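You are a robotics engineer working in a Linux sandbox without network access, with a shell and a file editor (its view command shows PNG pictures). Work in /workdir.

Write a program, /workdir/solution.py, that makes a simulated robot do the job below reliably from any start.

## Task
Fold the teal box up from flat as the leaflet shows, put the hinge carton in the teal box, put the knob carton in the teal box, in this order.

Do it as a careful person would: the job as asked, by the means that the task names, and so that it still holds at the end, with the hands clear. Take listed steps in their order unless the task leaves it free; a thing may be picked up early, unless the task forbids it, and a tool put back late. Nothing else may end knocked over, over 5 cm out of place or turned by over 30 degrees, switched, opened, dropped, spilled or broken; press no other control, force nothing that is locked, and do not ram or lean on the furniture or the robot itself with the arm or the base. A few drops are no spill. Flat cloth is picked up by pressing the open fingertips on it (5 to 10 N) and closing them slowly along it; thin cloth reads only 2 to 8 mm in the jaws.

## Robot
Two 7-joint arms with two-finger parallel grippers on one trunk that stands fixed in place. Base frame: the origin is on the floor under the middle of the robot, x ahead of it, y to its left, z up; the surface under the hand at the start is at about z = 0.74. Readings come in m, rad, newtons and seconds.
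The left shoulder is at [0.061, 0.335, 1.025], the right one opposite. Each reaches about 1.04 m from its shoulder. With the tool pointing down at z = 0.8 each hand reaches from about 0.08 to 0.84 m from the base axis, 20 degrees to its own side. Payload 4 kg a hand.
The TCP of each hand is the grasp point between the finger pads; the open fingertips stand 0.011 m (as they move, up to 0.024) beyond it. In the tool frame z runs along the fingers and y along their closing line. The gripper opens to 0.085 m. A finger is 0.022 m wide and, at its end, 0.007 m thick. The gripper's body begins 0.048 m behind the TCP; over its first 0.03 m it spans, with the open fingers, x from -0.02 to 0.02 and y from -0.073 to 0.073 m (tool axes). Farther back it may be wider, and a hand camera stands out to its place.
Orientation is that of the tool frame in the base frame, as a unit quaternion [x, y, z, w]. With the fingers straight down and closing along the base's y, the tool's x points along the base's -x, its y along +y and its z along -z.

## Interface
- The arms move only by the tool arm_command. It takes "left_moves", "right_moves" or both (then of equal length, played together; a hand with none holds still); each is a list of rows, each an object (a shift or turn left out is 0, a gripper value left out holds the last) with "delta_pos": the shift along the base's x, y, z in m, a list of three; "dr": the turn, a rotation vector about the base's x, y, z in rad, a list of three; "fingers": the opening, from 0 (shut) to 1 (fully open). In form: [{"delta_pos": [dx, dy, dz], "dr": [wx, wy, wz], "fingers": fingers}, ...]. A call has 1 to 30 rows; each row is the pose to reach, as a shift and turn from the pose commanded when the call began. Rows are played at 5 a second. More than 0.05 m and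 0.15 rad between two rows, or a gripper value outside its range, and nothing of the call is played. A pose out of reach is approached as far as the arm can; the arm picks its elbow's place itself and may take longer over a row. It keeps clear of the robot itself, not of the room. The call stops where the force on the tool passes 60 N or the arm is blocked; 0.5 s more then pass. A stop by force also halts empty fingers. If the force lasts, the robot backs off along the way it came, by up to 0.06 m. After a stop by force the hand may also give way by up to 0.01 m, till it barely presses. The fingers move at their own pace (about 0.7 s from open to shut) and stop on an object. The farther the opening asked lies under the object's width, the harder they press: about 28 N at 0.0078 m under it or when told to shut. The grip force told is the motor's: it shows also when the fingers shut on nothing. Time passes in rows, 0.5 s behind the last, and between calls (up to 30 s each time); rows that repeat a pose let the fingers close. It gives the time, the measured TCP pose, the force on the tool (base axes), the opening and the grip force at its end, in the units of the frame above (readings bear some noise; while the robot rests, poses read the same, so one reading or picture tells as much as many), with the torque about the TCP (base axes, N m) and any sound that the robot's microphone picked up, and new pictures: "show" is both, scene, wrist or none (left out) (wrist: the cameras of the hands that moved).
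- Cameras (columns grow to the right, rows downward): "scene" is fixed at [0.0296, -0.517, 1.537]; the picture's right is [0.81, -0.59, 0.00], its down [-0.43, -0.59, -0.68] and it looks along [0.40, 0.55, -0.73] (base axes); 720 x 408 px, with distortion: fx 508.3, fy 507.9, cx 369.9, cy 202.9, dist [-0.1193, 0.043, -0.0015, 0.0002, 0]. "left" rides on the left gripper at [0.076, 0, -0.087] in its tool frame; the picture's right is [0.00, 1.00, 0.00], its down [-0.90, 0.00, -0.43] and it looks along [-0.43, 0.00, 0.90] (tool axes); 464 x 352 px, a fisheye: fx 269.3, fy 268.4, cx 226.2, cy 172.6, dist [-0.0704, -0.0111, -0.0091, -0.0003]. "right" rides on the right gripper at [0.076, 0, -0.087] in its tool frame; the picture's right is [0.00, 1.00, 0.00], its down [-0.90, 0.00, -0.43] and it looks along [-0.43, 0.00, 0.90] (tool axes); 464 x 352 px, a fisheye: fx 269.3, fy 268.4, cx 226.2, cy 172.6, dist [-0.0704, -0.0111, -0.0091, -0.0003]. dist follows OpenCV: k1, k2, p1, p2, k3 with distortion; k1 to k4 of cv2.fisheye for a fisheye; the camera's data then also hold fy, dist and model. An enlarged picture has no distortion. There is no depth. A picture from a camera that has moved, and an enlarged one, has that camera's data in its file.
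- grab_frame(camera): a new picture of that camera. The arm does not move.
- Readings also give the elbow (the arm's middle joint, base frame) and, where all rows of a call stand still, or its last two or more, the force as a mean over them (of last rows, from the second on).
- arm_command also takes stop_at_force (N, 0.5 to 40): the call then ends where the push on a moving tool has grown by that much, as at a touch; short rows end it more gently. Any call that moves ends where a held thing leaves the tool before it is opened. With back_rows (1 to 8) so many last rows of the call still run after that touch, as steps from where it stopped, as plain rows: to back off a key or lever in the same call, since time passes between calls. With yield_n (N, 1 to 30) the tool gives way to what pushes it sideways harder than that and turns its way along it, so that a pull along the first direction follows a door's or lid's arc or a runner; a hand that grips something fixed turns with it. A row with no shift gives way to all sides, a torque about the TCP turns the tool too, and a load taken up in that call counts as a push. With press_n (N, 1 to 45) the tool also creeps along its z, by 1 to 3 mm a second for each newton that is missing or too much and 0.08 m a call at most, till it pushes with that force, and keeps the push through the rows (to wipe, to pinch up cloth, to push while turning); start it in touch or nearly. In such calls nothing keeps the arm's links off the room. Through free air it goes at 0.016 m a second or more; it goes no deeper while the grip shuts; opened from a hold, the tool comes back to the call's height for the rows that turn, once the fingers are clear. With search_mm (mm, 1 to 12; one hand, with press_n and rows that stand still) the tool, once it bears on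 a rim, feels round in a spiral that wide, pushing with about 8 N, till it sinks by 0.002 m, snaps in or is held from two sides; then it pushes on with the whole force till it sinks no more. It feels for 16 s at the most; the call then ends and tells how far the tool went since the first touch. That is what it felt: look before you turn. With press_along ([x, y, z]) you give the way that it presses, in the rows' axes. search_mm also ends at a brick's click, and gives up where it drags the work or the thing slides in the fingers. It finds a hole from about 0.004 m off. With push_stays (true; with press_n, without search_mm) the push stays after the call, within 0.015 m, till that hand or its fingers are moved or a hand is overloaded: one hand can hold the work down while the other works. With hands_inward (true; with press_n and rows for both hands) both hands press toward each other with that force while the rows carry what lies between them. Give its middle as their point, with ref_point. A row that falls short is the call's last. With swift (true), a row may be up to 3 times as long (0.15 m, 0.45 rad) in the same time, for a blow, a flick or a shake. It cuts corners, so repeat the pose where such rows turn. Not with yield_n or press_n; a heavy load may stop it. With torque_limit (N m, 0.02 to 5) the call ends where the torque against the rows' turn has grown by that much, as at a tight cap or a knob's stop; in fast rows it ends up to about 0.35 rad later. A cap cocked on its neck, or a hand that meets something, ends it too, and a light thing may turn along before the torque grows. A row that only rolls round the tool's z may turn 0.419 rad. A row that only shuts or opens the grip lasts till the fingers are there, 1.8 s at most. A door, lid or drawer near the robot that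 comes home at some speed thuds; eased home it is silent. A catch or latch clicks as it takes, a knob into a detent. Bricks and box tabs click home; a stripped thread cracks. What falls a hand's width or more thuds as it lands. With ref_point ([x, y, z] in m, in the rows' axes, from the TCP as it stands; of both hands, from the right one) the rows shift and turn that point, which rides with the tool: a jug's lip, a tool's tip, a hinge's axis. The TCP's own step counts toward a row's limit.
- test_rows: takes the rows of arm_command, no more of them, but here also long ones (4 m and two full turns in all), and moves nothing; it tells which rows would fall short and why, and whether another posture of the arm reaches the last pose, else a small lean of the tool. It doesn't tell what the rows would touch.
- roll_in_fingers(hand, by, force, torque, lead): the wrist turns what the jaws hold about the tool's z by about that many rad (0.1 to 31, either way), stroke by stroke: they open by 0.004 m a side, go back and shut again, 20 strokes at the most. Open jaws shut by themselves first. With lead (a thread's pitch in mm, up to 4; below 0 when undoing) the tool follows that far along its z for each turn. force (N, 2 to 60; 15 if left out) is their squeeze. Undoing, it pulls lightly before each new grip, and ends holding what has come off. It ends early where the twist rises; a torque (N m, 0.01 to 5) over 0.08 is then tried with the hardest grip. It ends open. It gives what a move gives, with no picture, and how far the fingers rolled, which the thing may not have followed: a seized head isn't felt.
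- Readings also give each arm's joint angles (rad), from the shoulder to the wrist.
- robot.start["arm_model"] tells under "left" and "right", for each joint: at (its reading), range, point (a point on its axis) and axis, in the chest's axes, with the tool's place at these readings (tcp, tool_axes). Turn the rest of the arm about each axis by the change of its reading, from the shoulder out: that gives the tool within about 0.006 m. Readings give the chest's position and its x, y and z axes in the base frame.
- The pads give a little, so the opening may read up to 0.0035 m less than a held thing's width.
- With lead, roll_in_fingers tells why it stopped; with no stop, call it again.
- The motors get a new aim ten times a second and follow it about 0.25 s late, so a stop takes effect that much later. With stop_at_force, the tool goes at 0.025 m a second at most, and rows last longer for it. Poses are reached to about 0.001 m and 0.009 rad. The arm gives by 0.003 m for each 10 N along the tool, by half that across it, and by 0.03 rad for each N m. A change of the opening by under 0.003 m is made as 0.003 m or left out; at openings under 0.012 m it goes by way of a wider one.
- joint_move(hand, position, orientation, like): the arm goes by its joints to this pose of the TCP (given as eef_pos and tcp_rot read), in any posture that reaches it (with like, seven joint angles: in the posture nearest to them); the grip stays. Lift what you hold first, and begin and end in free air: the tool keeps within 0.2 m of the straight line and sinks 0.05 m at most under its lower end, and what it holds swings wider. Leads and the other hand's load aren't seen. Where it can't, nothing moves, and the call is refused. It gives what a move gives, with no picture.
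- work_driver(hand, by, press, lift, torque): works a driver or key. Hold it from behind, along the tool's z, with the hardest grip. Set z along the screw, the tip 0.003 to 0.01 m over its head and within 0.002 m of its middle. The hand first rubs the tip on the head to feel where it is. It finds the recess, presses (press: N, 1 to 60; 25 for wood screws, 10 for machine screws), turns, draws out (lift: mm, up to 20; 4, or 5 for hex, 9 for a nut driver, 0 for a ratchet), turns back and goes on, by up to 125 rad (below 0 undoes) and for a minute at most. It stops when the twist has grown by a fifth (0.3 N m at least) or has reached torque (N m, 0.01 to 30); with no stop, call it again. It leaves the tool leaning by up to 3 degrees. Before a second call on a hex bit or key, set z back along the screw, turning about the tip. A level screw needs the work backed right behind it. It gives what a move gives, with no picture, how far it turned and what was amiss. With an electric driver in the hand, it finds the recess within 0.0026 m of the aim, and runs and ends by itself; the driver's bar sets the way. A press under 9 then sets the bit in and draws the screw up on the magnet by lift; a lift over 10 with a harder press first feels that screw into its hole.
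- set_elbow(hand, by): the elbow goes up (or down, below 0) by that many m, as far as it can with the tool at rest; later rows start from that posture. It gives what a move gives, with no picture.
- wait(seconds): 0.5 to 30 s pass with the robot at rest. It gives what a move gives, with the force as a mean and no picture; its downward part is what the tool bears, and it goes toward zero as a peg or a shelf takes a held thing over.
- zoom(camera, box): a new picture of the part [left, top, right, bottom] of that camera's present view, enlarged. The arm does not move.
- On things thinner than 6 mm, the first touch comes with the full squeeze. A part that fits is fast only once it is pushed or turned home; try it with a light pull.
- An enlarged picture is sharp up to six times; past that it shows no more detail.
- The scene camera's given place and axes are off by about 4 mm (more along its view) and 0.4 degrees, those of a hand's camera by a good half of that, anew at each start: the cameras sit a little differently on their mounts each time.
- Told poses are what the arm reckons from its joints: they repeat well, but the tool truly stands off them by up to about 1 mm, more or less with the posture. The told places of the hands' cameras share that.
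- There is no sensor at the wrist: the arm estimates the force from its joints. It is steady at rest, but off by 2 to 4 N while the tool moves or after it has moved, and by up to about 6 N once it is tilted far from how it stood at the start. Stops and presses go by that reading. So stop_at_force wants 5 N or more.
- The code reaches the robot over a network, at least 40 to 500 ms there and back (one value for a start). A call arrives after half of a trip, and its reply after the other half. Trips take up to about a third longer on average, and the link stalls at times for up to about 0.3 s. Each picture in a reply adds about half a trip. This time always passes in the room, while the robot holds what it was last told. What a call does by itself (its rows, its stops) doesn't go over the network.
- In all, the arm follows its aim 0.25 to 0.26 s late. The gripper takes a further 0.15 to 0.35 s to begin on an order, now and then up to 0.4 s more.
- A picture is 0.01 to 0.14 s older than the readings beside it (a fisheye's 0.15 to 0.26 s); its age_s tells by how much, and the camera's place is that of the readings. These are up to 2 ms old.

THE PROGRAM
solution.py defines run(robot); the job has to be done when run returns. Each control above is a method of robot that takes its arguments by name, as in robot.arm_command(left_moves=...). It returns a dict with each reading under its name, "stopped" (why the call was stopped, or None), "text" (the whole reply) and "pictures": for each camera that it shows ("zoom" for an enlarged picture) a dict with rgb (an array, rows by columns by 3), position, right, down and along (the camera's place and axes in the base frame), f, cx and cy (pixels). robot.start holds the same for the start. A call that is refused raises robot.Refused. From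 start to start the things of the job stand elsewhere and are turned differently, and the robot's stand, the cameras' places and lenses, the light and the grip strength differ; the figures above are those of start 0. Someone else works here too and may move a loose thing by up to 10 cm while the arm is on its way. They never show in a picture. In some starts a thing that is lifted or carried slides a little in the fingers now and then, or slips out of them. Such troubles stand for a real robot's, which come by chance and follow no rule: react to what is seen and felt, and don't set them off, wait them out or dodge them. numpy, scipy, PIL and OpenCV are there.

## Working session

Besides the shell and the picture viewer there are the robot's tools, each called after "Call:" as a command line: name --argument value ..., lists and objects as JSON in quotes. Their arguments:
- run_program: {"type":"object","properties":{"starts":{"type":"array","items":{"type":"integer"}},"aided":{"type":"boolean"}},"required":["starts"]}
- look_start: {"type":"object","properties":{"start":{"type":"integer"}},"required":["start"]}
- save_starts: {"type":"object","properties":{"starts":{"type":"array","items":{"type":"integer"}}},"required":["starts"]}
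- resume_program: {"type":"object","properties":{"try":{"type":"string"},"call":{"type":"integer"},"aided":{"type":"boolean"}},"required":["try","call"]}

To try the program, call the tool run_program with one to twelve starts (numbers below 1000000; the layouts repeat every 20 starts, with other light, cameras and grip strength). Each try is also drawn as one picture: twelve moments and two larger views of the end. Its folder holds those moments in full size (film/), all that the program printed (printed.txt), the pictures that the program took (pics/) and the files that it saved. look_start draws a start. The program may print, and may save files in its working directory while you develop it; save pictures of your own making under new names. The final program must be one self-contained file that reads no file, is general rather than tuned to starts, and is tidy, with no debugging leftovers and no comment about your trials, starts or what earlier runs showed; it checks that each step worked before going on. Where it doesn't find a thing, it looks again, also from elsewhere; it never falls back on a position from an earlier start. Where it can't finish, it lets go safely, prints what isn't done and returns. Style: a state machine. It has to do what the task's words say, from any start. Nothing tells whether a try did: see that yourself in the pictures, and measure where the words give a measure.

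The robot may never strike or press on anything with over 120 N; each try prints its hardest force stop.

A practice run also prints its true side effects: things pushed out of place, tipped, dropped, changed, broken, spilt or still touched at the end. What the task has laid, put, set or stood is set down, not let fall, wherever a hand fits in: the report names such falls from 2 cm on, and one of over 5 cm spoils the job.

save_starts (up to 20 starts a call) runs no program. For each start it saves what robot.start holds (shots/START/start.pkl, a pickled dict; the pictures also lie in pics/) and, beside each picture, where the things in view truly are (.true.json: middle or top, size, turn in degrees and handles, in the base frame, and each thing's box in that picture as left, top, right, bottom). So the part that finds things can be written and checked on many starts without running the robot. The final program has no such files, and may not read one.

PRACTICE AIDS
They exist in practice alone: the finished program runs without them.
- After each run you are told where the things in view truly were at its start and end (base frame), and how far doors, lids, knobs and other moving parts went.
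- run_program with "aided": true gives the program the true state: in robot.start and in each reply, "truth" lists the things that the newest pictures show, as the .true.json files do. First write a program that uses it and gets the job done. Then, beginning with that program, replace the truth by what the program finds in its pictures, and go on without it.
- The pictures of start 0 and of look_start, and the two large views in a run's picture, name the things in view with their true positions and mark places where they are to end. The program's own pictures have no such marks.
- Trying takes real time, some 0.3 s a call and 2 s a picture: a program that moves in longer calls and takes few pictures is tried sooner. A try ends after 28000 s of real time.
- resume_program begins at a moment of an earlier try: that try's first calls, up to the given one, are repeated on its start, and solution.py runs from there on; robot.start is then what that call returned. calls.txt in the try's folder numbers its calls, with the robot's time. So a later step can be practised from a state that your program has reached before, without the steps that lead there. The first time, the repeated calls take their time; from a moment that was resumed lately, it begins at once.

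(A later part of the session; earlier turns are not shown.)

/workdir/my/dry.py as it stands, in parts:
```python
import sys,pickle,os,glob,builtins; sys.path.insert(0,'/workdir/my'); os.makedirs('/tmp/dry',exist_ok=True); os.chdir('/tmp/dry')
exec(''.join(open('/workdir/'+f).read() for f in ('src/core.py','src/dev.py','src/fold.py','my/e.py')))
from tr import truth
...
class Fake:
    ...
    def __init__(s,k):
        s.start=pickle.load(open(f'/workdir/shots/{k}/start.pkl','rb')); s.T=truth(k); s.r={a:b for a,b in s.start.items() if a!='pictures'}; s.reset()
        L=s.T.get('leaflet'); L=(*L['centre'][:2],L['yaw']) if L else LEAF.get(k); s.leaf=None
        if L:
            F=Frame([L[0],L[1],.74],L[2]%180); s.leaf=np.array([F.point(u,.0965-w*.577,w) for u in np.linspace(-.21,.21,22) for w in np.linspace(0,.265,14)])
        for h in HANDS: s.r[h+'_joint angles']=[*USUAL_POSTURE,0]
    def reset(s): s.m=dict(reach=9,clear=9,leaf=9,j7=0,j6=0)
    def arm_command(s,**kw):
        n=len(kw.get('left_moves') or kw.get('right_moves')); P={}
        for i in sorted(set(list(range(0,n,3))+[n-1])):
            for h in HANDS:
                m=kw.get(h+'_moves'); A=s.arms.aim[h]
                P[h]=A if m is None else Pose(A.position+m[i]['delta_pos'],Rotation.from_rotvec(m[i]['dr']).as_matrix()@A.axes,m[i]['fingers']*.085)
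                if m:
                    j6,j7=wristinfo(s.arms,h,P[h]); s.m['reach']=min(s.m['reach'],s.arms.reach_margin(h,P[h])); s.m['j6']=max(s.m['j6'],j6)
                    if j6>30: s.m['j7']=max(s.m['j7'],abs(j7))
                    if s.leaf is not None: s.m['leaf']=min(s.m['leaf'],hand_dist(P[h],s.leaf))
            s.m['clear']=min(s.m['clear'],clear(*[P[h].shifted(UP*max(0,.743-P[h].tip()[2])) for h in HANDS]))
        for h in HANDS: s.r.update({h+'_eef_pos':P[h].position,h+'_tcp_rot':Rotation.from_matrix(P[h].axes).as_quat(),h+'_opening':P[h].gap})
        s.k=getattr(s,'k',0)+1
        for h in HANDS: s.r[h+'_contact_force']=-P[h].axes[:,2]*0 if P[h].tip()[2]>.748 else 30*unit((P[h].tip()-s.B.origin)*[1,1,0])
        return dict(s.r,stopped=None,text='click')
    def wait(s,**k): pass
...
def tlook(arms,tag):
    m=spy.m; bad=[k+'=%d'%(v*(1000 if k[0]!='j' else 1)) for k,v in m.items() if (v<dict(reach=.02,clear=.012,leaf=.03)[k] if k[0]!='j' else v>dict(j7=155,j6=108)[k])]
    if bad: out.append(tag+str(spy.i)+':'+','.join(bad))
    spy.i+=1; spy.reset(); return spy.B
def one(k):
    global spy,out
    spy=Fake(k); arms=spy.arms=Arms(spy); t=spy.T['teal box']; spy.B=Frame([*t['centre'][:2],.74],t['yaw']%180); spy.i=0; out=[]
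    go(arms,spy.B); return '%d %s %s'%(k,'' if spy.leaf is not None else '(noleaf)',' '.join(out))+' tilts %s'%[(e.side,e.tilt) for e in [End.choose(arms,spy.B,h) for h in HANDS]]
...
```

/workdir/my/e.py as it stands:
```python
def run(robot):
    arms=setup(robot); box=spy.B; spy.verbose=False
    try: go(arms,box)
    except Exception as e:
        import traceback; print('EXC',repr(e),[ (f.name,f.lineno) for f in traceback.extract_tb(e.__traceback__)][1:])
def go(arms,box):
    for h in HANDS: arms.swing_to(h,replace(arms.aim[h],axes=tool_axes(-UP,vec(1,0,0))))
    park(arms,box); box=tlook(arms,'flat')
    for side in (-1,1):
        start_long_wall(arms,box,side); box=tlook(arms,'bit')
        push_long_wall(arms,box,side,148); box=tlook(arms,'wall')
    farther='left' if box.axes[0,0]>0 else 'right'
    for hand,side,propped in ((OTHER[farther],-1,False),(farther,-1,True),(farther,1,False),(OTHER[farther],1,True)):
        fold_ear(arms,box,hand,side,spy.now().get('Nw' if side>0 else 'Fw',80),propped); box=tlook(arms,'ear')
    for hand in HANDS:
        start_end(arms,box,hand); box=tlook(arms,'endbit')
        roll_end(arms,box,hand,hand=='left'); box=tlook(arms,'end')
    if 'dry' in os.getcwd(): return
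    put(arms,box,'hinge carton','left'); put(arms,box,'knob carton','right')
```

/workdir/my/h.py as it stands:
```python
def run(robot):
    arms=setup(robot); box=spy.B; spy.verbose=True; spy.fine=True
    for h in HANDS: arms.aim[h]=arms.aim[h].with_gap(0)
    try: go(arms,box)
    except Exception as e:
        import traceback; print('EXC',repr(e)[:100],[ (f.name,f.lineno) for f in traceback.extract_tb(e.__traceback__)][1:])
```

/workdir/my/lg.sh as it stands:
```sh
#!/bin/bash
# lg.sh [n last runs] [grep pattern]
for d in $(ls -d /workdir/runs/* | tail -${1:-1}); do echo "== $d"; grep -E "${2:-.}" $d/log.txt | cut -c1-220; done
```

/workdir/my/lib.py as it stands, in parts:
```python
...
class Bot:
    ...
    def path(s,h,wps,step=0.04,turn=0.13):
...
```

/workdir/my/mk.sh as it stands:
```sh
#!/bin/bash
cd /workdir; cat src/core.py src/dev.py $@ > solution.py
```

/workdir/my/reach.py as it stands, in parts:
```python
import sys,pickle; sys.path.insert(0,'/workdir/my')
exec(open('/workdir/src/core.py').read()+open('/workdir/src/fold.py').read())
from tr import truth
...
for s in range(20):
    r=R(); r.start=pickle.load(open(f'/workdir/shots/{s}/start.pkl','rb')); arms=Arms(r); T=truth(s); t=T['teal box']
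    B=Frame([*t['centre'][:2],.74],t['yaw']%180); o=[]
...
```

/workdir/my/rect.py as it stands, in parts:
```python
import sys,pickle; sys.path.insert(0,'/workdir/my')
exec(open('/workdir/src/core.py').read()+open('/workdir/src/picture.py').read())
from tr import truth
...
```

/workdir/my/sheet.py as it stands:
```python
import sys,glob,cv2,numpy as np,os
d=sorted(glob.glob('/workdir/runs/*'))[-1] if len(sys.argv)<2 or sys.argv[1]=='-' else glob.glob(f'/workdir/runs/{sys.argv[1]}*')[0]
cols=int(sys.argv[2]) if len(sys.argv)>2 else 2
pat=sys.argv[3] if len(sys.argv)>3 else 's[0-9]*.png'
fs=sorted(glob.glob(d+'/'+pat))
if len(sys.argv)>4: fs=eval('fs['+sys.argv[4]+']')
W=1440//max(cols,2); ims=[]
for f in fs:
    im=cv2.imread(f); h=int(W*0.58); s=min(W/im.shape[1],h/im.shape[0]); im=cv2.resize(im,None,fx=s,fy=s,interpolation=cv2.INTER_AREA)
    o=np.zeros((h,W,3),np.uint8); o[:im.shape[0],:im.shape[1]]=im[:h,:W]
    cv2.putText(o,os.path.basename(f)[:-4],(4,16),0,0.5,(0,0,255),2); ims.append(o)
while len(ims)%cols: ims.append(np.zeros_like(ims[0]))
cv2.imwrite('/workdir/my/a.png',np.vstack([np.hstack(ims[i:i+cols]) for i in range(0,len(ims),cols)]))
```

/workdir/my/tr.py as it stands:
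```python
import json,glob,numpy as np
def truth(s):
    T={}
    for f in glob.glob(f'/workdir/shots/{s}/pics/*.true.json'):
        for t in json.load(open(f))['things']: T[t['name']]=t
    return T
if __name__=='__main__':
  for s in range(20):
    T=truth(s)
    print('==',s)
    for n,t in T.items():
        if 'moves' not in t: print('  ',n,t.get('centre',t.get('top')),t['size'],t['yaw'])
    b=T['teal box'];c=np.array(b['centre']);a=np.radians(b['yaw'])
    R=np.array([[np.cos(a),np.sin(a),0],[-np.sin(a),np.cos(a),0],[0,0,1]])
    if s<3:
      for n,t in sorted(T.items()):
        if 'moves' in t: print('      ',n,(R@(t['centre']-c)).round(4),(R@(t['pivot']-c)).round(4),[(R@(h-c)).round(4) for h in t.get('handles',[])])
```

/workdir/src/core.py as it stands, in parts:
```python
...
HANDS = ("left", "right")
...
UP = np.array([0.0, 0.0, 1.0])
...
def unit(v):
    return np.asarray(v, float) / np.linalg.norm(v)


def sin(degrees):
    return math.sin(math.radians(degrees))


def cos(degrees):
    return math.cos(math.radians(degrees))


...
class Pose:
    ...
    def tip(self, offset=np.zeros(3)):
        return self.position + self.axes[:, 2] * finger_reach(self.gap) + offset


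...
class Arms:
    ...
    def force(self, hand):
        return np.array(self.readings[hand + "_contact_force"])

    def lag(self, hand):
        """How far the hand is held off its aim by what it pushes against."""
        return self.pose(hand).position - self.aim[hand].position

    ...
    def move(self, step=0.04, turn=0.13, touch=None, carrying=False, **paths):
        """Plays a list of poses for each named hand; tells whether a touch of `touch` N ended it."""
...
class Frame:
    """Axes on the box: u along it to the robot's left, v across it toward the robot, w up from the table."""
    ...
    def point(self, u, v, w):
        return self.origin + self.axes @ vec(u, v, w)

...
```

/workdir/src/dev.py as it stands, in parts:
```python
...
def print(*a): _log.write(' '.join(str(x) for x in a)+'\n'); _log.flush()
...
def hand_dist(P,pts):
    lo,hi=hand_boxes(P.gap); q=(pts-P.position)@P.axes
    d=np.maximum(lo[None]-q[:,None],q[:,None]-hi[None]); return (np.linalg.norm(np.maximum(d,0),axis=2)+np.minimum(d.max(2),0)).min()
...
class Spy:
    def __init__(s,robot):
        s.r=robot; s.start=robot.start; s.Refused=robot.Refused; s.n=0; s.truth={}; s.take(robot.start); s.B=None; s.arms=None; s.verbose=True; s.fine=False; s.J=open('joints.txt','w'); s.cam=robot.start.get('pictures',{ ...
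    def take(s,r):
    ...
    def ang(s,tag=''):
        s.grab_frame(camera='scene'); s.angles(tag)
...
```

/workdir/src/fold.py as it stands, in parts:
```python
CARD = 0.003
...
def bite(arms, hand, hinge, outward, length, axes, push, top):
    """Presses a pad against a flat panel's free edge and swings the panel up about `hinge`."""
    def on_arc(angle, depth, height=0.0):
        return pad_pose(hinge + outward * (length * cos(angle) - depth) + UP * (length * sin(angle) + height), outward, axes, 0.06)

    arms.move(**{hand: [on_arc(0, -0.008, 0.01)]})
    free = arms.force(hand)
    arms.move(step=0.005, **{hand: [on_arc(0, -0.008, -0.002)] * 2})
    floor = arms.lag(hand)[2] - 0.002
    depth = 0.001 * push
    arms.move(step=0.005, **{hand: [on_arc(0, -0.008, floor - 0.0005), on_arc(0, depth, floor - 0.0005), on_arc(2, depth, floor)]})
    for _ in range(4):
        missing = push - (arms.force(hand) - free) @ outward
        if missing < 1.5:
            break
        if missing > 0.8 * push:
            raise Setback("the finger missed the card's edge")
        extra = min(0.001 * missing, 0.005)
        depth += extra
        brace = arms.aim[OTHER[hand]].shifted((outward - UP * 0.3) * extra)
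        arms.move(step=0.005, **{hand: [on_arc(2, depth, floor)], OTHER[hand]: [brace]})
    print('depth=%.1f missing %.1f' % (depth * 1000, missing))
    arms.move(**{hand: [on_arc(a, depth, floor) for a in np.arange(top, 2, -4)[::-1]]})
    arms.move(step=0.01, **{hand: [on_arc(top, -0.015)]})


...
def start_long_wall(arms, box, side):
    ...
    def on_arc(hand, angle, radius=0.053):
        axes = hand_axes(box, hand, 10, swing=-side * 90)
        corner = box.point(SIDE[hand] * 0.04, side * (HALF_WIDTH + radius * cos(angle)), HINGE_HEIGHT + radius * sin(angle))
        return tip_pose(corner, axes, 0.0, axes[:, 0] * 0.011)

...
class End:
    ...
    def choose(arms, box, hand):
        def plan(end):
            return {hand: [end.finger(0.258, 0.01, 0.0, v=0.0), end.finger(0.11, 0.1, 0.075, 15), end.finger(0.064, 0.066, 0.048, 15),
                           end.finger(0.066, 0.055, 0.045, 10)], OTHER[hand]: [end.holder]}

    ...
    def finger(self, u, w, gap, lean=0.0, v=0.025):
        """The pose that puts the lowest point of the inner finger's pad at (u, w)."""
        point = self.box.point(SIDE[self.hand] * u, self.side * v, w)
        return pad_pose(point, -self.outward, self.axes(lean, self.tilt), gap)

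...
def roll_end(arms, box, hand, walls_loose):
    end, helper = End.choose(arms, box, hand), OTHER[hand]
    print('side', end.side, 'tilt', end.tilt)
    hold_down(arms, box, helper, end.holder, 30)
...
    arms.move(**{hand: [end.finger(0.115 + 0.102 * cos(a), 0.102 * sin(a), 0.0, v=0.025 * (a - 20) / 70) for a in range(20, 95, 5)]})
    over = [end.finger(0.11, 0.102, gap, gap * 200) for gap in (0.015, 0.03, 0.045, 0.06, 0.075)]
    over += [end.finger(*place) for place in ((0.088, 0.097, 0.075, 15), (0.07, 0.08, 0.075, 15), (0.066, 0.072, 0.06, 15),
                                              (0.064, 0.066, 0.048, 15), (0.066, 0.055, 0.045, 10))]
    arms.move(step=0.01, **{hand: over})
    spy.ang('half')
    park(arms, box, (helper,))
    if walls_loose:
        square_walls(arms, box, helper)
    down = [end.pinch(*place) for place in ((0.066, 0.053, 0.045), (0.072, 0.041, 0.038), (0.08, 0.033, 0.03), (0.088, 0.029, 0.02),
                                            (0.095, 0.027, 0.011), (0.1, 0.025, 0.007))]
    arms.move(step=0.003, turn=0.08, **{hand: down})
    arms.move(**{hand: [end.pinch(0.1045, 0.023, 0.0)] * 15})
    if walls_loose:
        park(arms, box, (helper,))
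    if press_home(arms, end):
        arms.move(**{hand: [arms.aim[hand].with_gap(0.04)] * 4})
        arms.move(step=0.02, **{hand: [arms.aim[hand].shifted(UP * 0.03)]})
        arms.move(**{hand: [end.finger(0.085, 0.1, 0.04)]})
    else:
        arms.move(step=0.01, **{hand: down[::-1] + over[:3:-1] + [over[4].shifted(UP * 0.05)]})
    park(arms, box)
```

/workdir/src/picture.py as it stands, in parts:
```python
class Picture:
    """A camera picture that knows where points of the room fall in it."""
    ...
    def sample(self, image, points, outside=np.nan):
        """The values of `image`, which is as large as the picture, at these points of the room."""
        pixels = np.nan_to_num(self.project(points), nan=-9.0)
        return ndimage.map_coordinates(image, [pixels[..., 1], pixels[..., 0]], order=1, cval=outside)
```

```bash
cd /workdir && my/lg.sh | sed -E 's/Fw=.*RNe=[0-9.]*//'; python3 my/sheet.py - 3
```

```text
== /workdir/runs/046_start0
  > LOOK x #3 d0,0,-0.0   Riw=27.0
#4 l:25,-11,14.7 e0,0,0 F-3,1,0 
#5 l:25,-12,3.7 e0,0,12 F0,8,20 
#6 l:25,-12,3.5 e-2,-3,16 F-2,6,25 
#7 l:25,-12,3.4 e-2,-5,18 F-2,4,28 
#8 l:25,-12,3.4 e-2,-5,18 F-1,4,29 r:-249,10,103.7 e1,0,0 F-1,-1,2 
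#9 l:25,-12,3.4 e-2,-5,18 F-2,4,28 r:-249,10,33.4 e0,0,0 F-1,-2,1 
  > r d1,-1,-0.0   Riw=27.0
#12 l:25,-12,3.4 e-2,-5,18 F-1,4,29 r:-249,10,13.4 e0,0,0 F-1,-2,2 
  > r d1,-1,-0.0   Riw=27.0
#14 l:25,-12,3.4 e-1,-5,18 F-1,4,28 r:-244,10,14.6 e-4,0,1 F-12,-5,5 
  > r d1,0,-0.0   Riw=29.1
#16 l:25,-12,3.5 e-1,-5,19 F-2,4,28 r:-230,10,27.9 e-1,0,0 F-5,-1,2 
  > r d1,0,-0.0   Riw=44.5 Rwt=5.4
#18 l:25,-12,3.5 e-1,-5,19 F-2,4,28 r:-216,11,35.7 e-1,1,0 F-4,-2,2 
  > r d1,0,-0.0   Riw=55.8 Rwt=9.5
#20 l:25,-12,3.5 e-1,-5,19 F-2,4,28 r:-210,11,38.5 e0,1,0 F-4,-1,1 
  > r d1,0,-0.0   Riw=59.6 Row=0.6 Rwt=10.7
#22 l:25,-12,3.5 e-1,-5,19 F-2,4,28 r:-207,12,46.7 e0,0,0 F-3,-3,0 
  > r d1,0,-0.0   Riw=56.7 Row=6.7 Rwt=10.2
#24 l:25,-12,3.5 e-1,-5,19 F-2,4,28 r:-202,13,54.4 e0,0,0 F-2,-2,0 
  > r d1,0,-0.0   Riw=56.0 Row=10.8 Rwt=10.2
#26 l:25,-12,3.5 e-1,-5,19 F-2,4,28 r:-193,17,68.5 e0,0,0 F-3,-1,0 
  > r d1,0,-0.0   Riw=57.4 Row=16.3 Rwt=11.2
```

View /workdir/my/a.png

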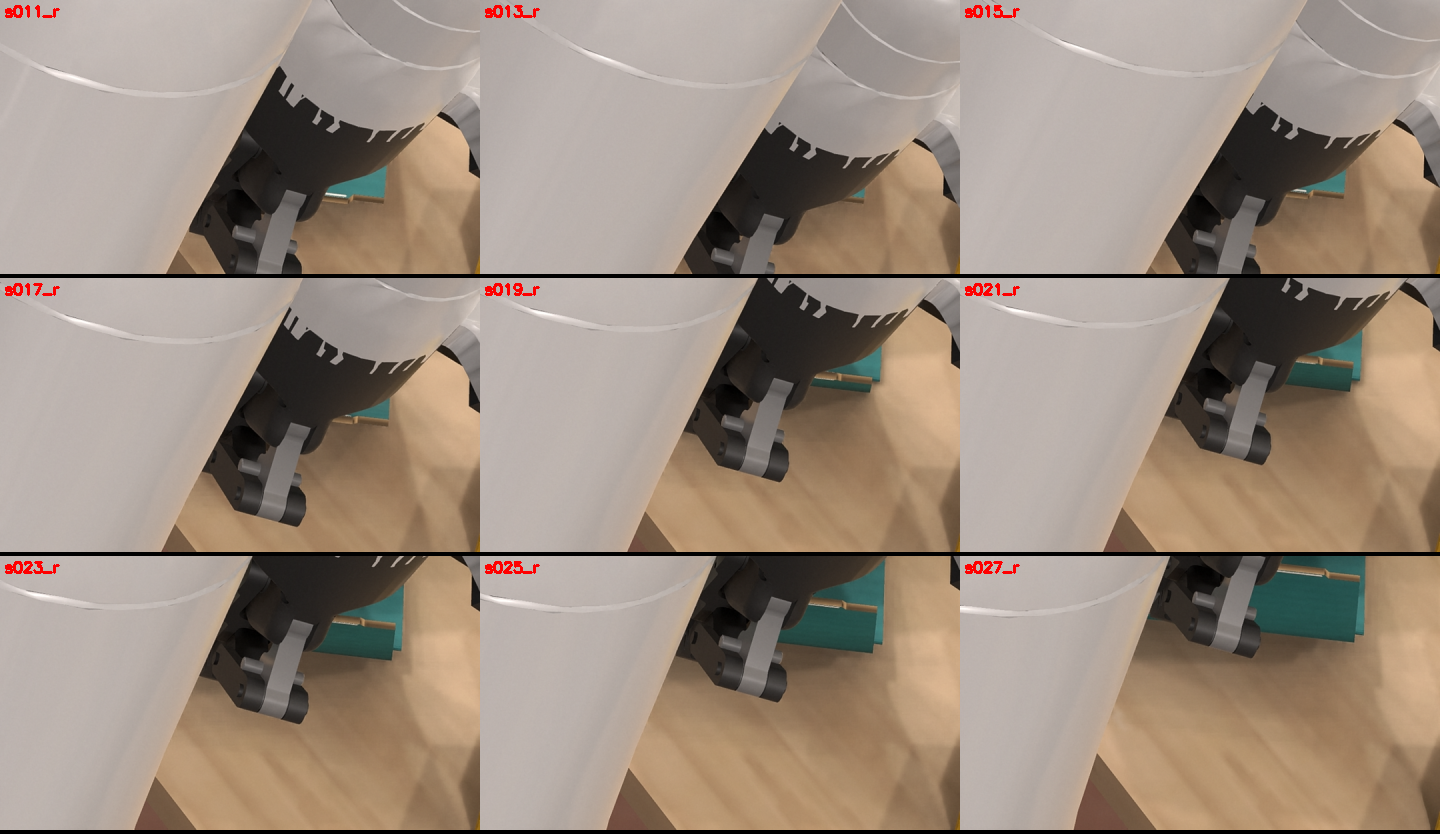

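```bash
cd /workdir && python3 - <<'E'
s=open('src/fold.py').read()
a=s.index("    arms.move(**{hand: [end.finger(0.25, 0.1, 0.0, v=0.0)]})"); b=s.index("    arms.move(**{hand: [end.finger(0.115 + 0.102")
s=s[:a]+'''    arms.move(**{hand: [end.finger(0.258, w, 0.0, v=0.0) for w in (0.1, 0.01, 0.01)]})
    arms.move(step=0.005, **{hand: [end.finger(u, w, 0.0, v=0.0) for u, w in ((0.241, 0.01), (0.229, 0.024), (0.216, 0.032))]})
'''+s[b:]
s=s.replace("[end.finger(0.25, 0.01, 0.0, v=0.0), end.finger(0.11","[end.finger(0.258, 0.01, 0.0, v=0.0), end.finger(0.11")
open('src/fold.py','w').write(s)
E
grep -E "LOOK wall|^\(" runs/045_start17/log.txt
cat > my/e2.py <<'E'
def go(arms,box):
    start_long_wall(arms,box,1); spy.ang('x')
E
my/mk.sh src/fold.py my/h.py my/e2.py
```

```text
((0, 22, 25), 'left')
(18, 'left')
  > LOOK wall #42 d-2,2,-0.0  Fw=84 LFe=-7 RFe=-7
((0, 22, 25), 'left')
(18, 'right')
  > LOOK wall #72 d0,0,-0.0  Fw=83 LFe=-7 RFe=-7
```

Call:
resume_program --try "045_start17" --call 42 --aided true

```text
start 17: the program ran to its end; ended at 123 s after 15 calls; force stops 0; side effects: none; picture: runs/047_start17/film.png
truly, at the start (base frame, m): teal box middle [0.388, 0.079, 0.741], turned -87.0 degrees; hinge carton middle [0.492, 0.415, 0.754], turned 117.0 degrees; teal box inside top [0.392, 0.079, 0.743], turned -87.0 degrees; knob carton middle [0.549, -0.208, 0.754], turned 1.0 degrees; teal box left inner wall middle [0.377, 0.288, 0.741], turned to 0.0 degrees (shut 90.0, open 0.0); teal box left back ear middle [0.478, 0.219, 0.741], turned to 0.0 degrees (shut 90.0, open 0.0); teal box left wall top middle [0.379, 0.254, 0.741], turned to 0.0 degrees (shut 90.0, open 0.0); leaflet middle [0.711, 0.206, 0.873], turned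 -83.0 degrees; teal box left outer wall middle [0.381, 0.219, 0.741], turned to 0.0 degrees (shut 90.0, open 0.0); teal box right inner wall middle [0.399, -0.13, 0.741], turned to 0.0 degrees (shut 90.0, open 0.0); teal box right wall top middle [0.397, -0.095, 0.741], turned to 0.0 degrees (shut 90.0, open 0.0); teal box right outer wall middle [0.395, -0.061, 0.741], turned to 0.0 degrees (shut 90.0, open 0.0); teal box right back ear middle [0.492, -0.051, 0.741], turned to 0.0 degrees (shut 90.0, open 0.0); teal box right front ear middle [0.298, -0.061, 0.741], turned to 0.0 degrees (shut 90.0, open 0.0); teal box left front ear middle [0.284, 0.209, 0.741], turned to 0.0 degrees (shut 90.0, open 0.0); teal box back wall middle [0.486, 0.084, 0.741], turned to 0.0 degrees (shut 90.0, open 0.0)
truly, at the end (base frame, m): teal box middle [0.386, 0.075, 0.741], turned -87.0 degrees; hinge carton middle [0.492, 0.415, 0.754], turned 117.0 degrees; teal box inside top [0.39, 0.075, 0.743], turned -87.0 degrees; knob carton middle [0.549, -0.208, 0.754], turned 1.0 degrees; teal box left back ear middle [0.452, 0.213, 0.771], turned to -7.3 degrees (shut 90.0, open 0.0); teal box right back ear middle [0.467, -0.056, 0.771], turned to -7.3 degrees (shut 90.0, open 0.0); teal box left wall top middle [0.377, 0.249, 0.742], turned to -0.0 degrees (shut 90.0, open 0.0); teal box right wall top middle [0.396, -0.1, 0.742], turned to -0.0 degrees (shut 90.0, open 0.0); teal box left outer wall middle [0.378, 0.214, 0.742], turned to 0.0 degrees (shut 90.0, open 0.0); teal box right outer wall middle [0.394, -0.065, 0.742], turned to 0.0 degrees (shut 90.0, open 0.0); teal box left inner wall middle [0.375, 0.283, 0.742], turned to -0.0 degrees (shut 90.0, open 0.0);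 teal box right inner wall middle [0.397, -0.134, 0.742], turned to -0.0 degrees (shut 90.0, open 0.0); teal box left front ear middle [0.282, 0.204, 0.742], turned to 0.0 degrees (shut 90.0, open 0.0); teal box right front ear middle [0.297, -0.065, 0.742], turned to 0.0 degrees (shut 90.0, open 0.0); teal box back wall middle [0.456, 0.078, 0.773], turned to 83.5 degrees (shut 90.0, open 0.0); teal box front wall middle [0.288, 0.069, 0.742], turned to 0.0 degrees (shut 90.0, open 0.0)
truly, parts that move: teal box left inner wall turns from 90 (shut) to 0 (open) degrees: 0 at the start, 0 to 0 on the way, -0 at the end; teal box left back ear turns from 90 (shut) to 0 (open) degrees: 0 at the start, -19.4 to 0 on the way, -7.3 at the end; teal box left wall top turns from 90 (shut) to 0 (open) degrees: 0 at the start, 0 to 0 on the way, -0 at the end; teal box left outer wall turns from 90 (shut) to 0 (open) degrees: 0 at the start, 0 to 0 on the way, 0 at the end; teal box right inner wall turns from 90 (shut) to 0 (open) degrees: 0 at the start, 0 to 0 on the way, -0 at the end; teal box right wall top turns from 90 (shut) to 0 (open) degrees: 0 at the start, 0 to 0 on the way, -0 at the end; teal box right outer wall turns from 90 (shut) to 0 (open) degrees: 0 at the start, 0 to 0 on the way, 0 at the end; teal box right back ear turns from 90 (shut) to 0 (open) degrees: 0 at the start, -19.4 to 0 on the way, -7.3 at the end
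```

```bash
cd /workdir && my/lg.sh; tail -8 $(ls -d runs/* | tail -1)/joints.txt
```

```text
== /workdir/runs/047_start17
((0, 22, 25), 'left')
#1 l:0,108,102.7 e-1,0,-1 F1,-1,0 o60.8 
#2 r:-16,-22,17.7 e1,0,0 F-1,1,1 
#3 r:-16,-22,6.6 e0,0,16 F-9,7,31 
#4 r:-16,-22,6.4 e4,-2,20 F-4,3,34 
#5 r:-16,-22,6.3 e5,-3,22 F-3,3,38 
#6 r:-16,-22,6.2 e5,-8,22 F-1,-3,37 
#7 l:0,109,12.8 e0,1,-1 F2,-1,1 o60.8 r:-16,-22,6.2 e5,-8,22 F-1,-3,36 
#8 l:0,109,1.0 e0,1,0 F1,-1,1 o60.8 r:-16,-22,6.1 e5,-8,22 F-1,-3,36 
#9 l:-1,104,-0.2 e-1,21,-4 F-5,40,-4 o64.2 r:-16,-22,6.1 e5,-8,22 F-1,-3,35 
depth=18.0 missing -22.6
#10 l:0,69,40.1 e0,0,0 F0,0,0 o60.0 r:-16,-22,6.1 e5,-8,22 F-1,-3,36 
#11 l:0,102,41.9 e0,1,0 F-1,-1,-1 o60.0 r:-16,-22,6.1 e5,-8,22 F-1,-3,36 c34
#12 l:0,102,99.9 e0,0,0 F1,1,0 o60.0 r:-16,-21,100.2 e0,0,0 F-1,0,-1 
#13 l:170,0,220.1 e0,1,0 F-2,0,-3 r:-169,0,220.1 e0,0,0 F0,0,-1 
#14 l:170,0,219.3 e0,1,-1 F0,1,1 r:-169,0,219.9 e0,0,0 F0,1,0 
  > x d0,0,-0.0  Fw=83.5 LFe=-7.3 RFe=-7.3
#7 44 33 -13 129 42 18 -9 E22,16,137 | 19 57 -18 82 -17 53 -11 E39,-21,125
#8 47 35 -10 130 44 15 -11 E22,15,136 | 19 57 -18 82 -17 53 -11 E39,-21,125
#9 42 36 -13 128 43 17 -6 E24,16,136 | 19 57 -18 82 -17 53 -11 E39,-21,125
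#10 33 31 -21 124 37 26 1 E24,21,138 | 19 57 -18 82 -17 53 -11 E39,-21,125
#11 38 29 -19 127 37 24 -3 E22,20,139 | 19 57 -18 82 -17 53 -11 E39,-21,125
#12 31 22 -29 124 27 35 6 E19,25,141 | 20 48 -18 78 -17 65 -17 E35,-22,130
#13 -12 8 -30 110 4 61 66 E11,34,144 | 27 17 -9 97 3 64 -26 E17,-27,142
#14 -2 7 -19 110 3 61 -21 E11,33,144 | 28 17 -8 97 2 65 -35 E17,-27,142
```

```bash
cd /workdir && cat > my/top.py <<'E'
import sys,pickle,glob,numpy as np,cv2
exec(open('/workdir/src/core.py').read()+open('/workdir/src/picture.py').read())
sys.path.insert(0,'/workdir/my')
from tr import truth
def top(p,res=.004):
    P=Picture(p); x=np.arange(.9,.05,-res); y=np.arange(.6,-.6,-res); G=np.stack(np.broadcast_arrays(x[:,None],y[None],.741),-1)
    return np.stack([P.sample(P.rgb[...,c].astype(float),G,0) for c in range(3)],-1).astype(np.uint8)
if __name__=='__main__':
    ims=[]
    for s in range(20):
        d=pickle.load(open(f'/workdir/shots/{s}/start.pkl','rb')); im=top(d['pictures']['scene'])[...,::-1].copy()
        cv2.putText(im,str(s),(4,16),0,.6,(0,0,255),2); ims.append(im)
    cv2.imwrite('/workdir/my/a.png',np.vstack([np.hstack(ims[i:i+5]) for i in range(0,20,5)]))
E
python3 my/top.py
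```

```text
(no output)
```

View /workdir/my/a.png

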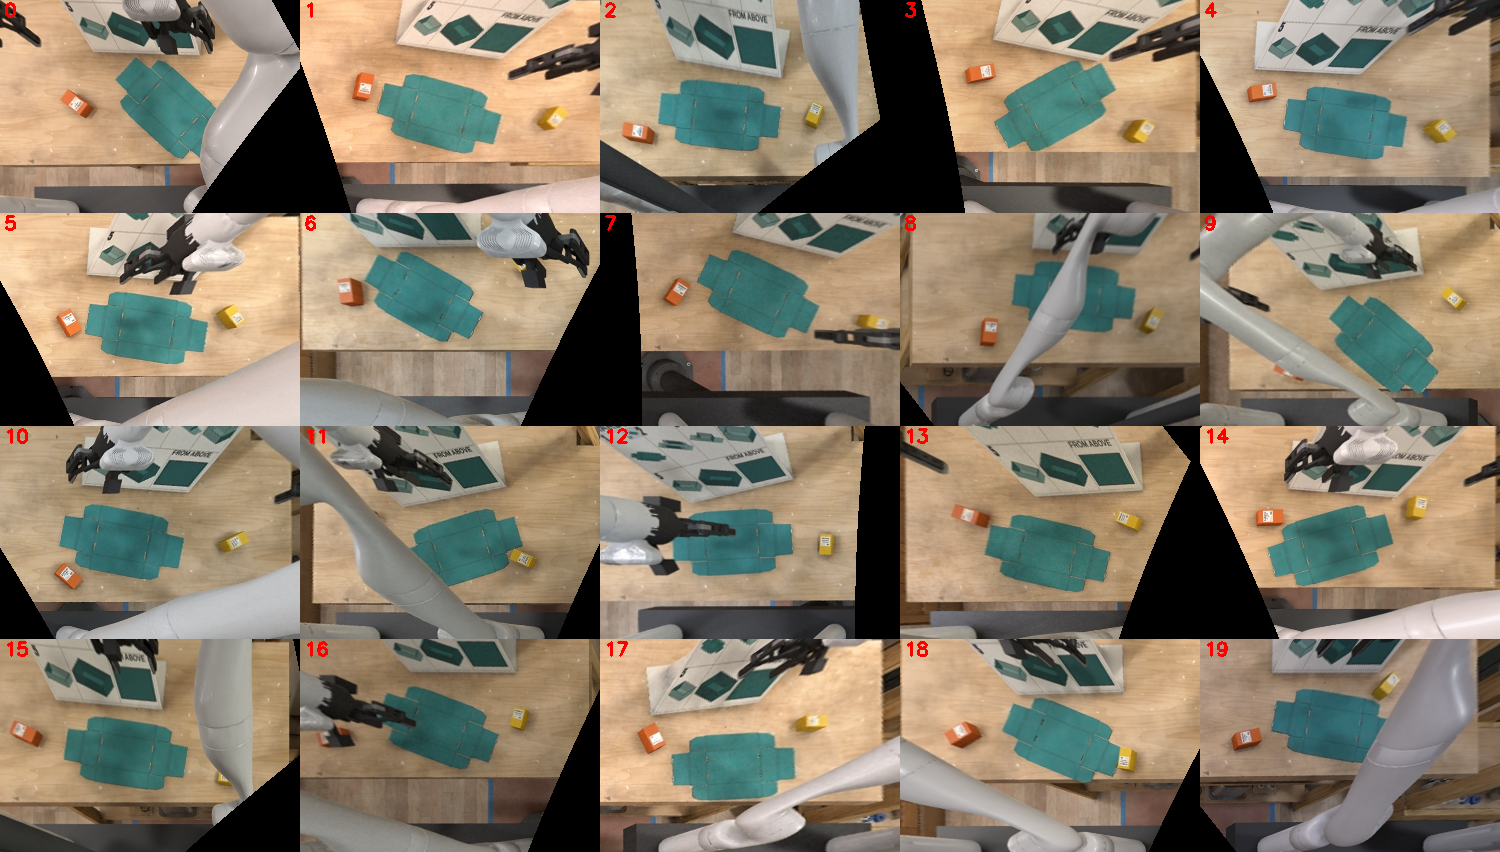

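```bash
cd /workdir && python3 - <<'E'
s=open('src/fold.py').read()
a=s.index("    arms.move(**{hand: [on_arc(0, -0.008, 0.01)]})"); b=s.index("    for _ in range(4):\n        missing")
s=s[:a]+'''    arms.move(**{hand: [on_arc(0, 0.01, 0.012)]})
    arms.move(step=0.005, **{hand: [on_arc(0, 0.01, 0.001)] * 2})
    floor = arms.lag(hand)[2] + 0.001 - CARD
    arms.move(step=0.01, **{hand: [on_arc(0, 0.01, 0.008), on_arc(0, -0.007, 0.008)]})
    free = arms.force(hand)
    depth = 0.001 * push
    arms.move(step=0.005, **{hand: [on_arc(0, -0.007, floor + 0.0007)] * 3 + [on_arc(0, 0.003, floor + 0.0007),
                                    on_arc(0, depth, floor - 0.0005), on_arc(2, depth, floor)]})
'''+s[b:]
s=s.replace("print('depth=%.1f missing %.1f' % (depth * 1000, missing))","print('depth=%.1f missing %.1f floor %.1f' % (depth * 1000, missing, floor*1000))")
open('src/fold.py','w').write(s)
s=open('my/dry.py').read()
s=s.replace("        for h in HANDS: s.r[h+'_joint angles']","""        s.cart=[]
        for n in ('hinge carton','knob carton'):
            t=s.T.get(n)
            if t: F=Frame([*t['centre'][:2],.74],t['yaw']); s.cart+=[F.point(a*t['size'][0],b*t['size'][1],.028) for a in np.linspace(-.5,.5,5) for b in np.linspace(-.5,.5,9)]
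            else: out.append('no '+n)
        for h in HANDS: s.r[h+'_joint angles']""")
s=s.replace("s.m=dict(reach=9,","s.m=dict(cart=9,reach=9,").replace("dict(reach=.02,","dict(cart=.015,reach=.02,")
s=s.replace("                    if s.leaf is not None:","                    s.m['cart']=min(s.m['cart'],hand_dist(P[h],np.array(s.cart)))\n                    if s.leaf is not None:")
s=s.replace("    spy=Fake(k);","    out=[]; spy=Fake(k);").replace("spy.i=0; out=[]","spy.i=0")
s=s.replace("dict(j7=155,j6=108)","dict(j7=185,j6=108)")
s=s.replace("30*unit((P[h].tip()-s.B.origin)*[1,1,0])","30*unit((P[h].tip()-s.B.origin)*[1,1,0]) if P[h].gap>.01 else UP*33")
open('my/dry.py','w').write(s)
E
python3 my/dry.py; python3 - <<'E'
import sys; sys.path.insert(0,'/workdir/my')
import numpy as np
from tr import truth
for s in range(20):
    T=truth(s); b=T['teal box']; y=np.radians(b['yaw']%180); R=np.array([[np.cos(y),np.sin(y)],[-np.sin(y),np.cos(y)]])
    print(s,[(*((np.array(T[n]['centre'][:2])-b['centre'][:2])@R.T*1000).round().astype(int).tolist(),int(T[n]['yaw']+90-b['yaw'])%180) for n in ('hinge carton','knob carton') if n in T],end='; ')
E
```

```text
0 [(273, 231, 5), (-252, -118, 71)]; 1 [(326, -18, 93), (-421, -88, 67)]; 2 [(299, 118, 177), (-381, -35, 74)]; 3 [(206, -255, 161), (-217, 237, 28)]; 4 [(355, -59, 17), (-354, -21, 142)]; 5 [(317, 34, 128), (-312, -87, 135)]; 6 [(245, 125, 126), (-310, -314, 69)]; 7 [(300, 138, 83), (-440, -83, 8)]; 8 [(321, 190, 91), (-305, 69, 70)]; 9 [(214, 314, 18), (-109, -323, 178)]; 10 [(186, 176, 150), (-425, -79, 38)]; 11 [(306, -194, 96), (-234, 118, 139)]; 12 [(295, -131, 53), (-383, 31, 83)]; 13 [(302, -73, 174), (-295, -192, 171)]; 14 [(207, -168, 166), (-348, -46, 64)]; 15 [(387, -4, 165), (-422, 42, 2)]; 16 [(355, 183, 35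), (-304, -150, 96)]; 17 [(330, -121, 114), (-295, -146, 178)]; 18 [(354, 136, 53), (-281, -24, 105)]; 19 [(341, 120, 22), (-166, -175, 59)]; multiprocessing.pool.RemoteTraceback: 
"""
Traceback (most recent call last):
  File "/workdir/my/dry.py", line 53, in one
    go(arms,spy.B); return '%d %s %s'%(k,'' if spy.leaf is not None else '(noleaf)',' '.join(out))+' tilts %s'%[(e.side,e.tilt) for e in [End.choose(arms,spy.B,h) for h in HANDS]]
    ~~^^^^^^^^^^^^
  File "<string>", line 621, in go
  File "<string>", line 550, in start_end
  File "<string>", line 410, in bite
Setback: the finger missed the card's edge
"""

The above exception was the direct cause of the following exception:

Traceback (most recent call last):
  File "/workdir/my/dry.py", line 56, in <module>
    for l in mp.Pool().map(one,[int(a) for a in sys.argv[1:]] or range(20)): builtins.print(l)
             ~~~~~~~~~~~~~^^^^^^^^^^^^^^^^^^^^^^^^^^^^^^^^^^^^^^^^^^^^^^^^^
Setback: the finger missed the card's edge
```

```bash
cd /workdir && sed -i "s/if P\[h\].tip()\[2\]>.748 else 30/if P[h].tip()[2]>.7405+P[h].gap*.11+(P[h].gap<.01)*.008 or P[h].gap>.01 and not kw.get(h+'_moves',[0]*7)[6:] else 30/" my/dry.py && python3 - <<'E'
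s=open('/workdir/my/dry.py').read()
a=s.index("        for h in HANDS: s.r[h+'_contact_force']"); b=s.index("        return dict(s.r,stopped")
s=s[:a]+"""        for h in HANDS: s.r[h+'_contact_force']=30*unit((P[h].tip()-s.B.origin)*[1,1,0])*(n>7) if P[h].gap>.01 else UP*33*(P[h].tip()[2]<.745)
"""+s[b:]
open('/workdir/my/dry.py','w').write(s)
E
python3 my/dry.py 2>&1 | tail -22
```

```text
0  ear5:cart=14 endbit9:leaf=29 end10:leaf=29 tilts [(-1, 10), (1, 10)]
1 (noleaf)  tilts [(1, 0), (1, 0)]
2  bit1:leaf=28 wall2:leaf=25 tilts [(1, 0), (-1, 10)]
3  ear6:leaf=25 tilts [(1, 0), (-1, 10)]
4   tilts [(1, 0), (1, 0)]
5 (noleaf)  tilts [(1, 0), (1, 0)]
6  ear6:leaf=29 tilts [(-1, 10), (-1, 10)]
7   tilts [(-1, 10), (-1, 10)]
8 (noleaf)  tilts [(-1, 10), (-1, 10)]
9  ear8:reach=19 tilts [(-1, 10), (1, 32)]
10 (noleaf)  tilts [(1, 0), (-1, 10)]
11  ear7:cart=11 tilts [(1, 0), (1, 0)]
12 (noleaf)  tilts [(1, 0), (-1, 10)]
13   tilts [(1, 0), (1, 0)]
14  ear5:cart=8 tilts [(1, 0), (-1, 10)]
15  bit1:leaf=26 wall2:leaf=29 tilts [(1, 0), (-1, 10)]
16 (noleaf) bit1:clear=11 tilts [(-1, 10), (-1, 10)]
17  ear7:reach=12 tilts [(1, 0), (1, 0)]
18  ear6:leaf=22 endbit11:cart=-2 end12:cart=-6 tilts [(-1, 10), (1, 0)]
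19 (noleaf) ear5:cart=5 tilts [(-1, 10), (-1, 10)]
```

```bash
cd /workdir
ls runs/045_start6/*.pkl | xargs -n1 basename | tr '\n' ' '; python3 - <<'E'
import pickle,glob,cv2,numpy as np
fs=sorted(glob.glob('/workdir/runs/045_start6/look*.pkl'))
ims=[]
for i in (0,4,6,9,10,11):
    d=pickle.load(open(fs[i],'rb')); ims+= [d['pics'][c]['rgb'][...,::-1] for c in ('right','left')]
cv2.imwrite('/workdir/my/a.png',cv2.resize(np.vstack([np.hstack(ims[i:i+4]) for i in range(0,12,4)]),None,fx=.85,fy=.85,interpolation=cv2.INTER_AREA))
E
```

```text
look008_flat.pkl look026_bit.pkl look043_wall.pkl look062_bit.pkl look078_wall.pkl look094_ear.pkl look109_ear.pkl look124_ear.pkl look138_ear.pkl look155_endbit.pkl look192_end.pkl look208_endbit.pkl look235_end.pkl look237_hover.pkl look239_hover.pkl look244_held.pkl look246_held.pkl look256_in.pkl look259_hover.pkl look261_hover.pkl look266_held.pkl look269_held.pkl look279_in.pkl 
```

View /workdir/my/a.png

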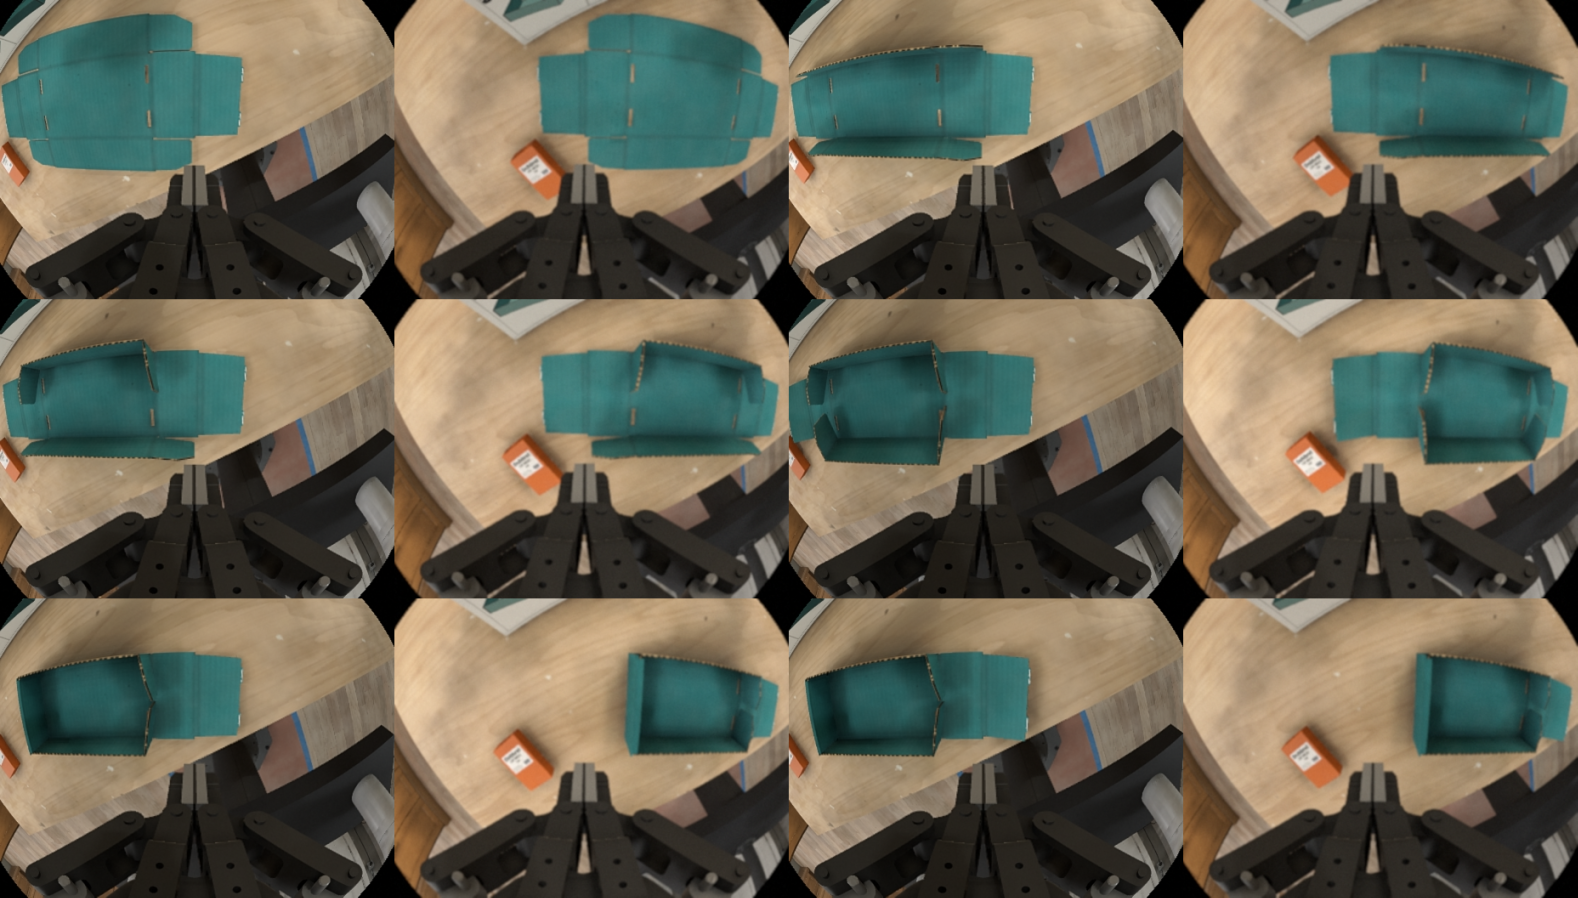

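```bash
cd /workdir && python3 - <<'E'
import sys,pickle,glob,numpy as np,cv2
exec(open('/workdir/src/core.py').read()+open('/workdir/src/picture.py').read())
sys.path.insert(0,'my')
from tr import truth
np.set_printoptions(precision=2,suppress=True,linewidth=200)
R={k:[] for k in ('teal','wood','hinge','knob')}
for s in range(20):
    d=pickle.load(open(f'shots/{s}/start.pkl','rb')); T=truth(s); b=T['teal box']; F=Frame([*b['centre'][:2],.74],b['yaw']%180)
    for c,p in d['pictures'].items():
        P=Picture(p)
        def col(pts):
            v=np.stack([P.sample(P.rgb[...,k].astype(float),np.array(pts)) for k in range(3)],-1); v=v[~np.isnan(v[:,0])]
            return np.median(v,0) if len(v)>len(pts)*.8 else None
        x=col([F.point(u,v,.003) for u in np.linspace(-.2,.2,9) for v in (-.04,0,.04)])
        if x is not None: R['teal'].append(x)
        x=col([F.point(u*k,v,0) for k in(1,-1) for u in (.19,.2,.22) for v in (-.09,.09,.11,-.11)])
        if x is not None: R['wood'].append(x)
        for n in ('hinge','knob'):
            t=T[n+' carton']; G=Frame([*t['centre'][:2],.74],t['yaw']); w,l=t['size'][:2]
            x=col([G.point(a*w,k*l*.42,.028) for a in (-.3,0,.3) for k in (1,-1)])
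            if x is not None: R[n].append(x)
for k,v in R.items():
    v=np.array(v); hsv=cv2.cvtColor(v[None].astype(np.float32)/255,cv2.COLOR_RGB2HSV)[0]; q=[0,5,10,25,50,75,90,95,100]
    print(k,len(v)); print('  t',np.percentile((v[:,1]-v[:,0])/(v[:,1]+v[:,0]+10),q)); print('  H',np.percentile(hsv[:,0],q)); print('  S',np.percentile(hsv[:,1],q)); print('  V',np.percentile(hsv[:,2],q))
E
```

```text
teal 57
  t [0.26 0.27 0.28 0.29 0.31 0.32 0.33 0.33 0.34]
  H [166.34 169.91 172.17 174.1  176.86 179.29 182.05 183.81 187.44]
  S [0.42 0.44 0.45 0.47 0.49 0.51 0.52 0.53 0.56]
  V [0.34 0.36 0.4  0.44 0.46 0.5  0.55 0.58 0.63]
wood 45
  t [-0.13 -0.11 -0.1  -0.09 -0.09 -0.07 -0.06 -0.06 -0.04]
  H [26.14 27.31 28.57 30.23 32.08 34.2  35.72 36.69 38.24]
  S [0.18 0.29 0.3  0.31 0.35 0.37 0.39 0.41 0.44]
  V [0.57 0.6  0.62 0.68 0.72 0.8  0.88 0.92 0.99]
hinge 45
  t [-0.33 -0.32 -0.32 -0.29 -0.28 -0.25 -0.19 -0.08  0.  ]
  H [ 17.71  19.    19.26  19.61  20.17  21.28  22.24  24.54 196.87]
  S [0.01 0.25 0.5  0.63 0.68 0.71 0.74 0.75 0.75]
  V [0.49 0.54 0.65 0.74 0.82 0.87 0.95 0.97 1.  ]
knob 43
  t [-0.13 -0.12 -0.12 -0.11 -0.09 -0.07 -0.04 -0.03 -0.  ]
  H [19.43 39.65 40.58 41.41 43.75 46.35 47.38 50.77 54.98]
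  S [0.07 0.3  0.39 0.49 0.66 0.7  0.73 0.75 0.76]
  V [0.44 0.58 0.59 0.69 0.77 0.84 0.93 0.95 0.99]
```

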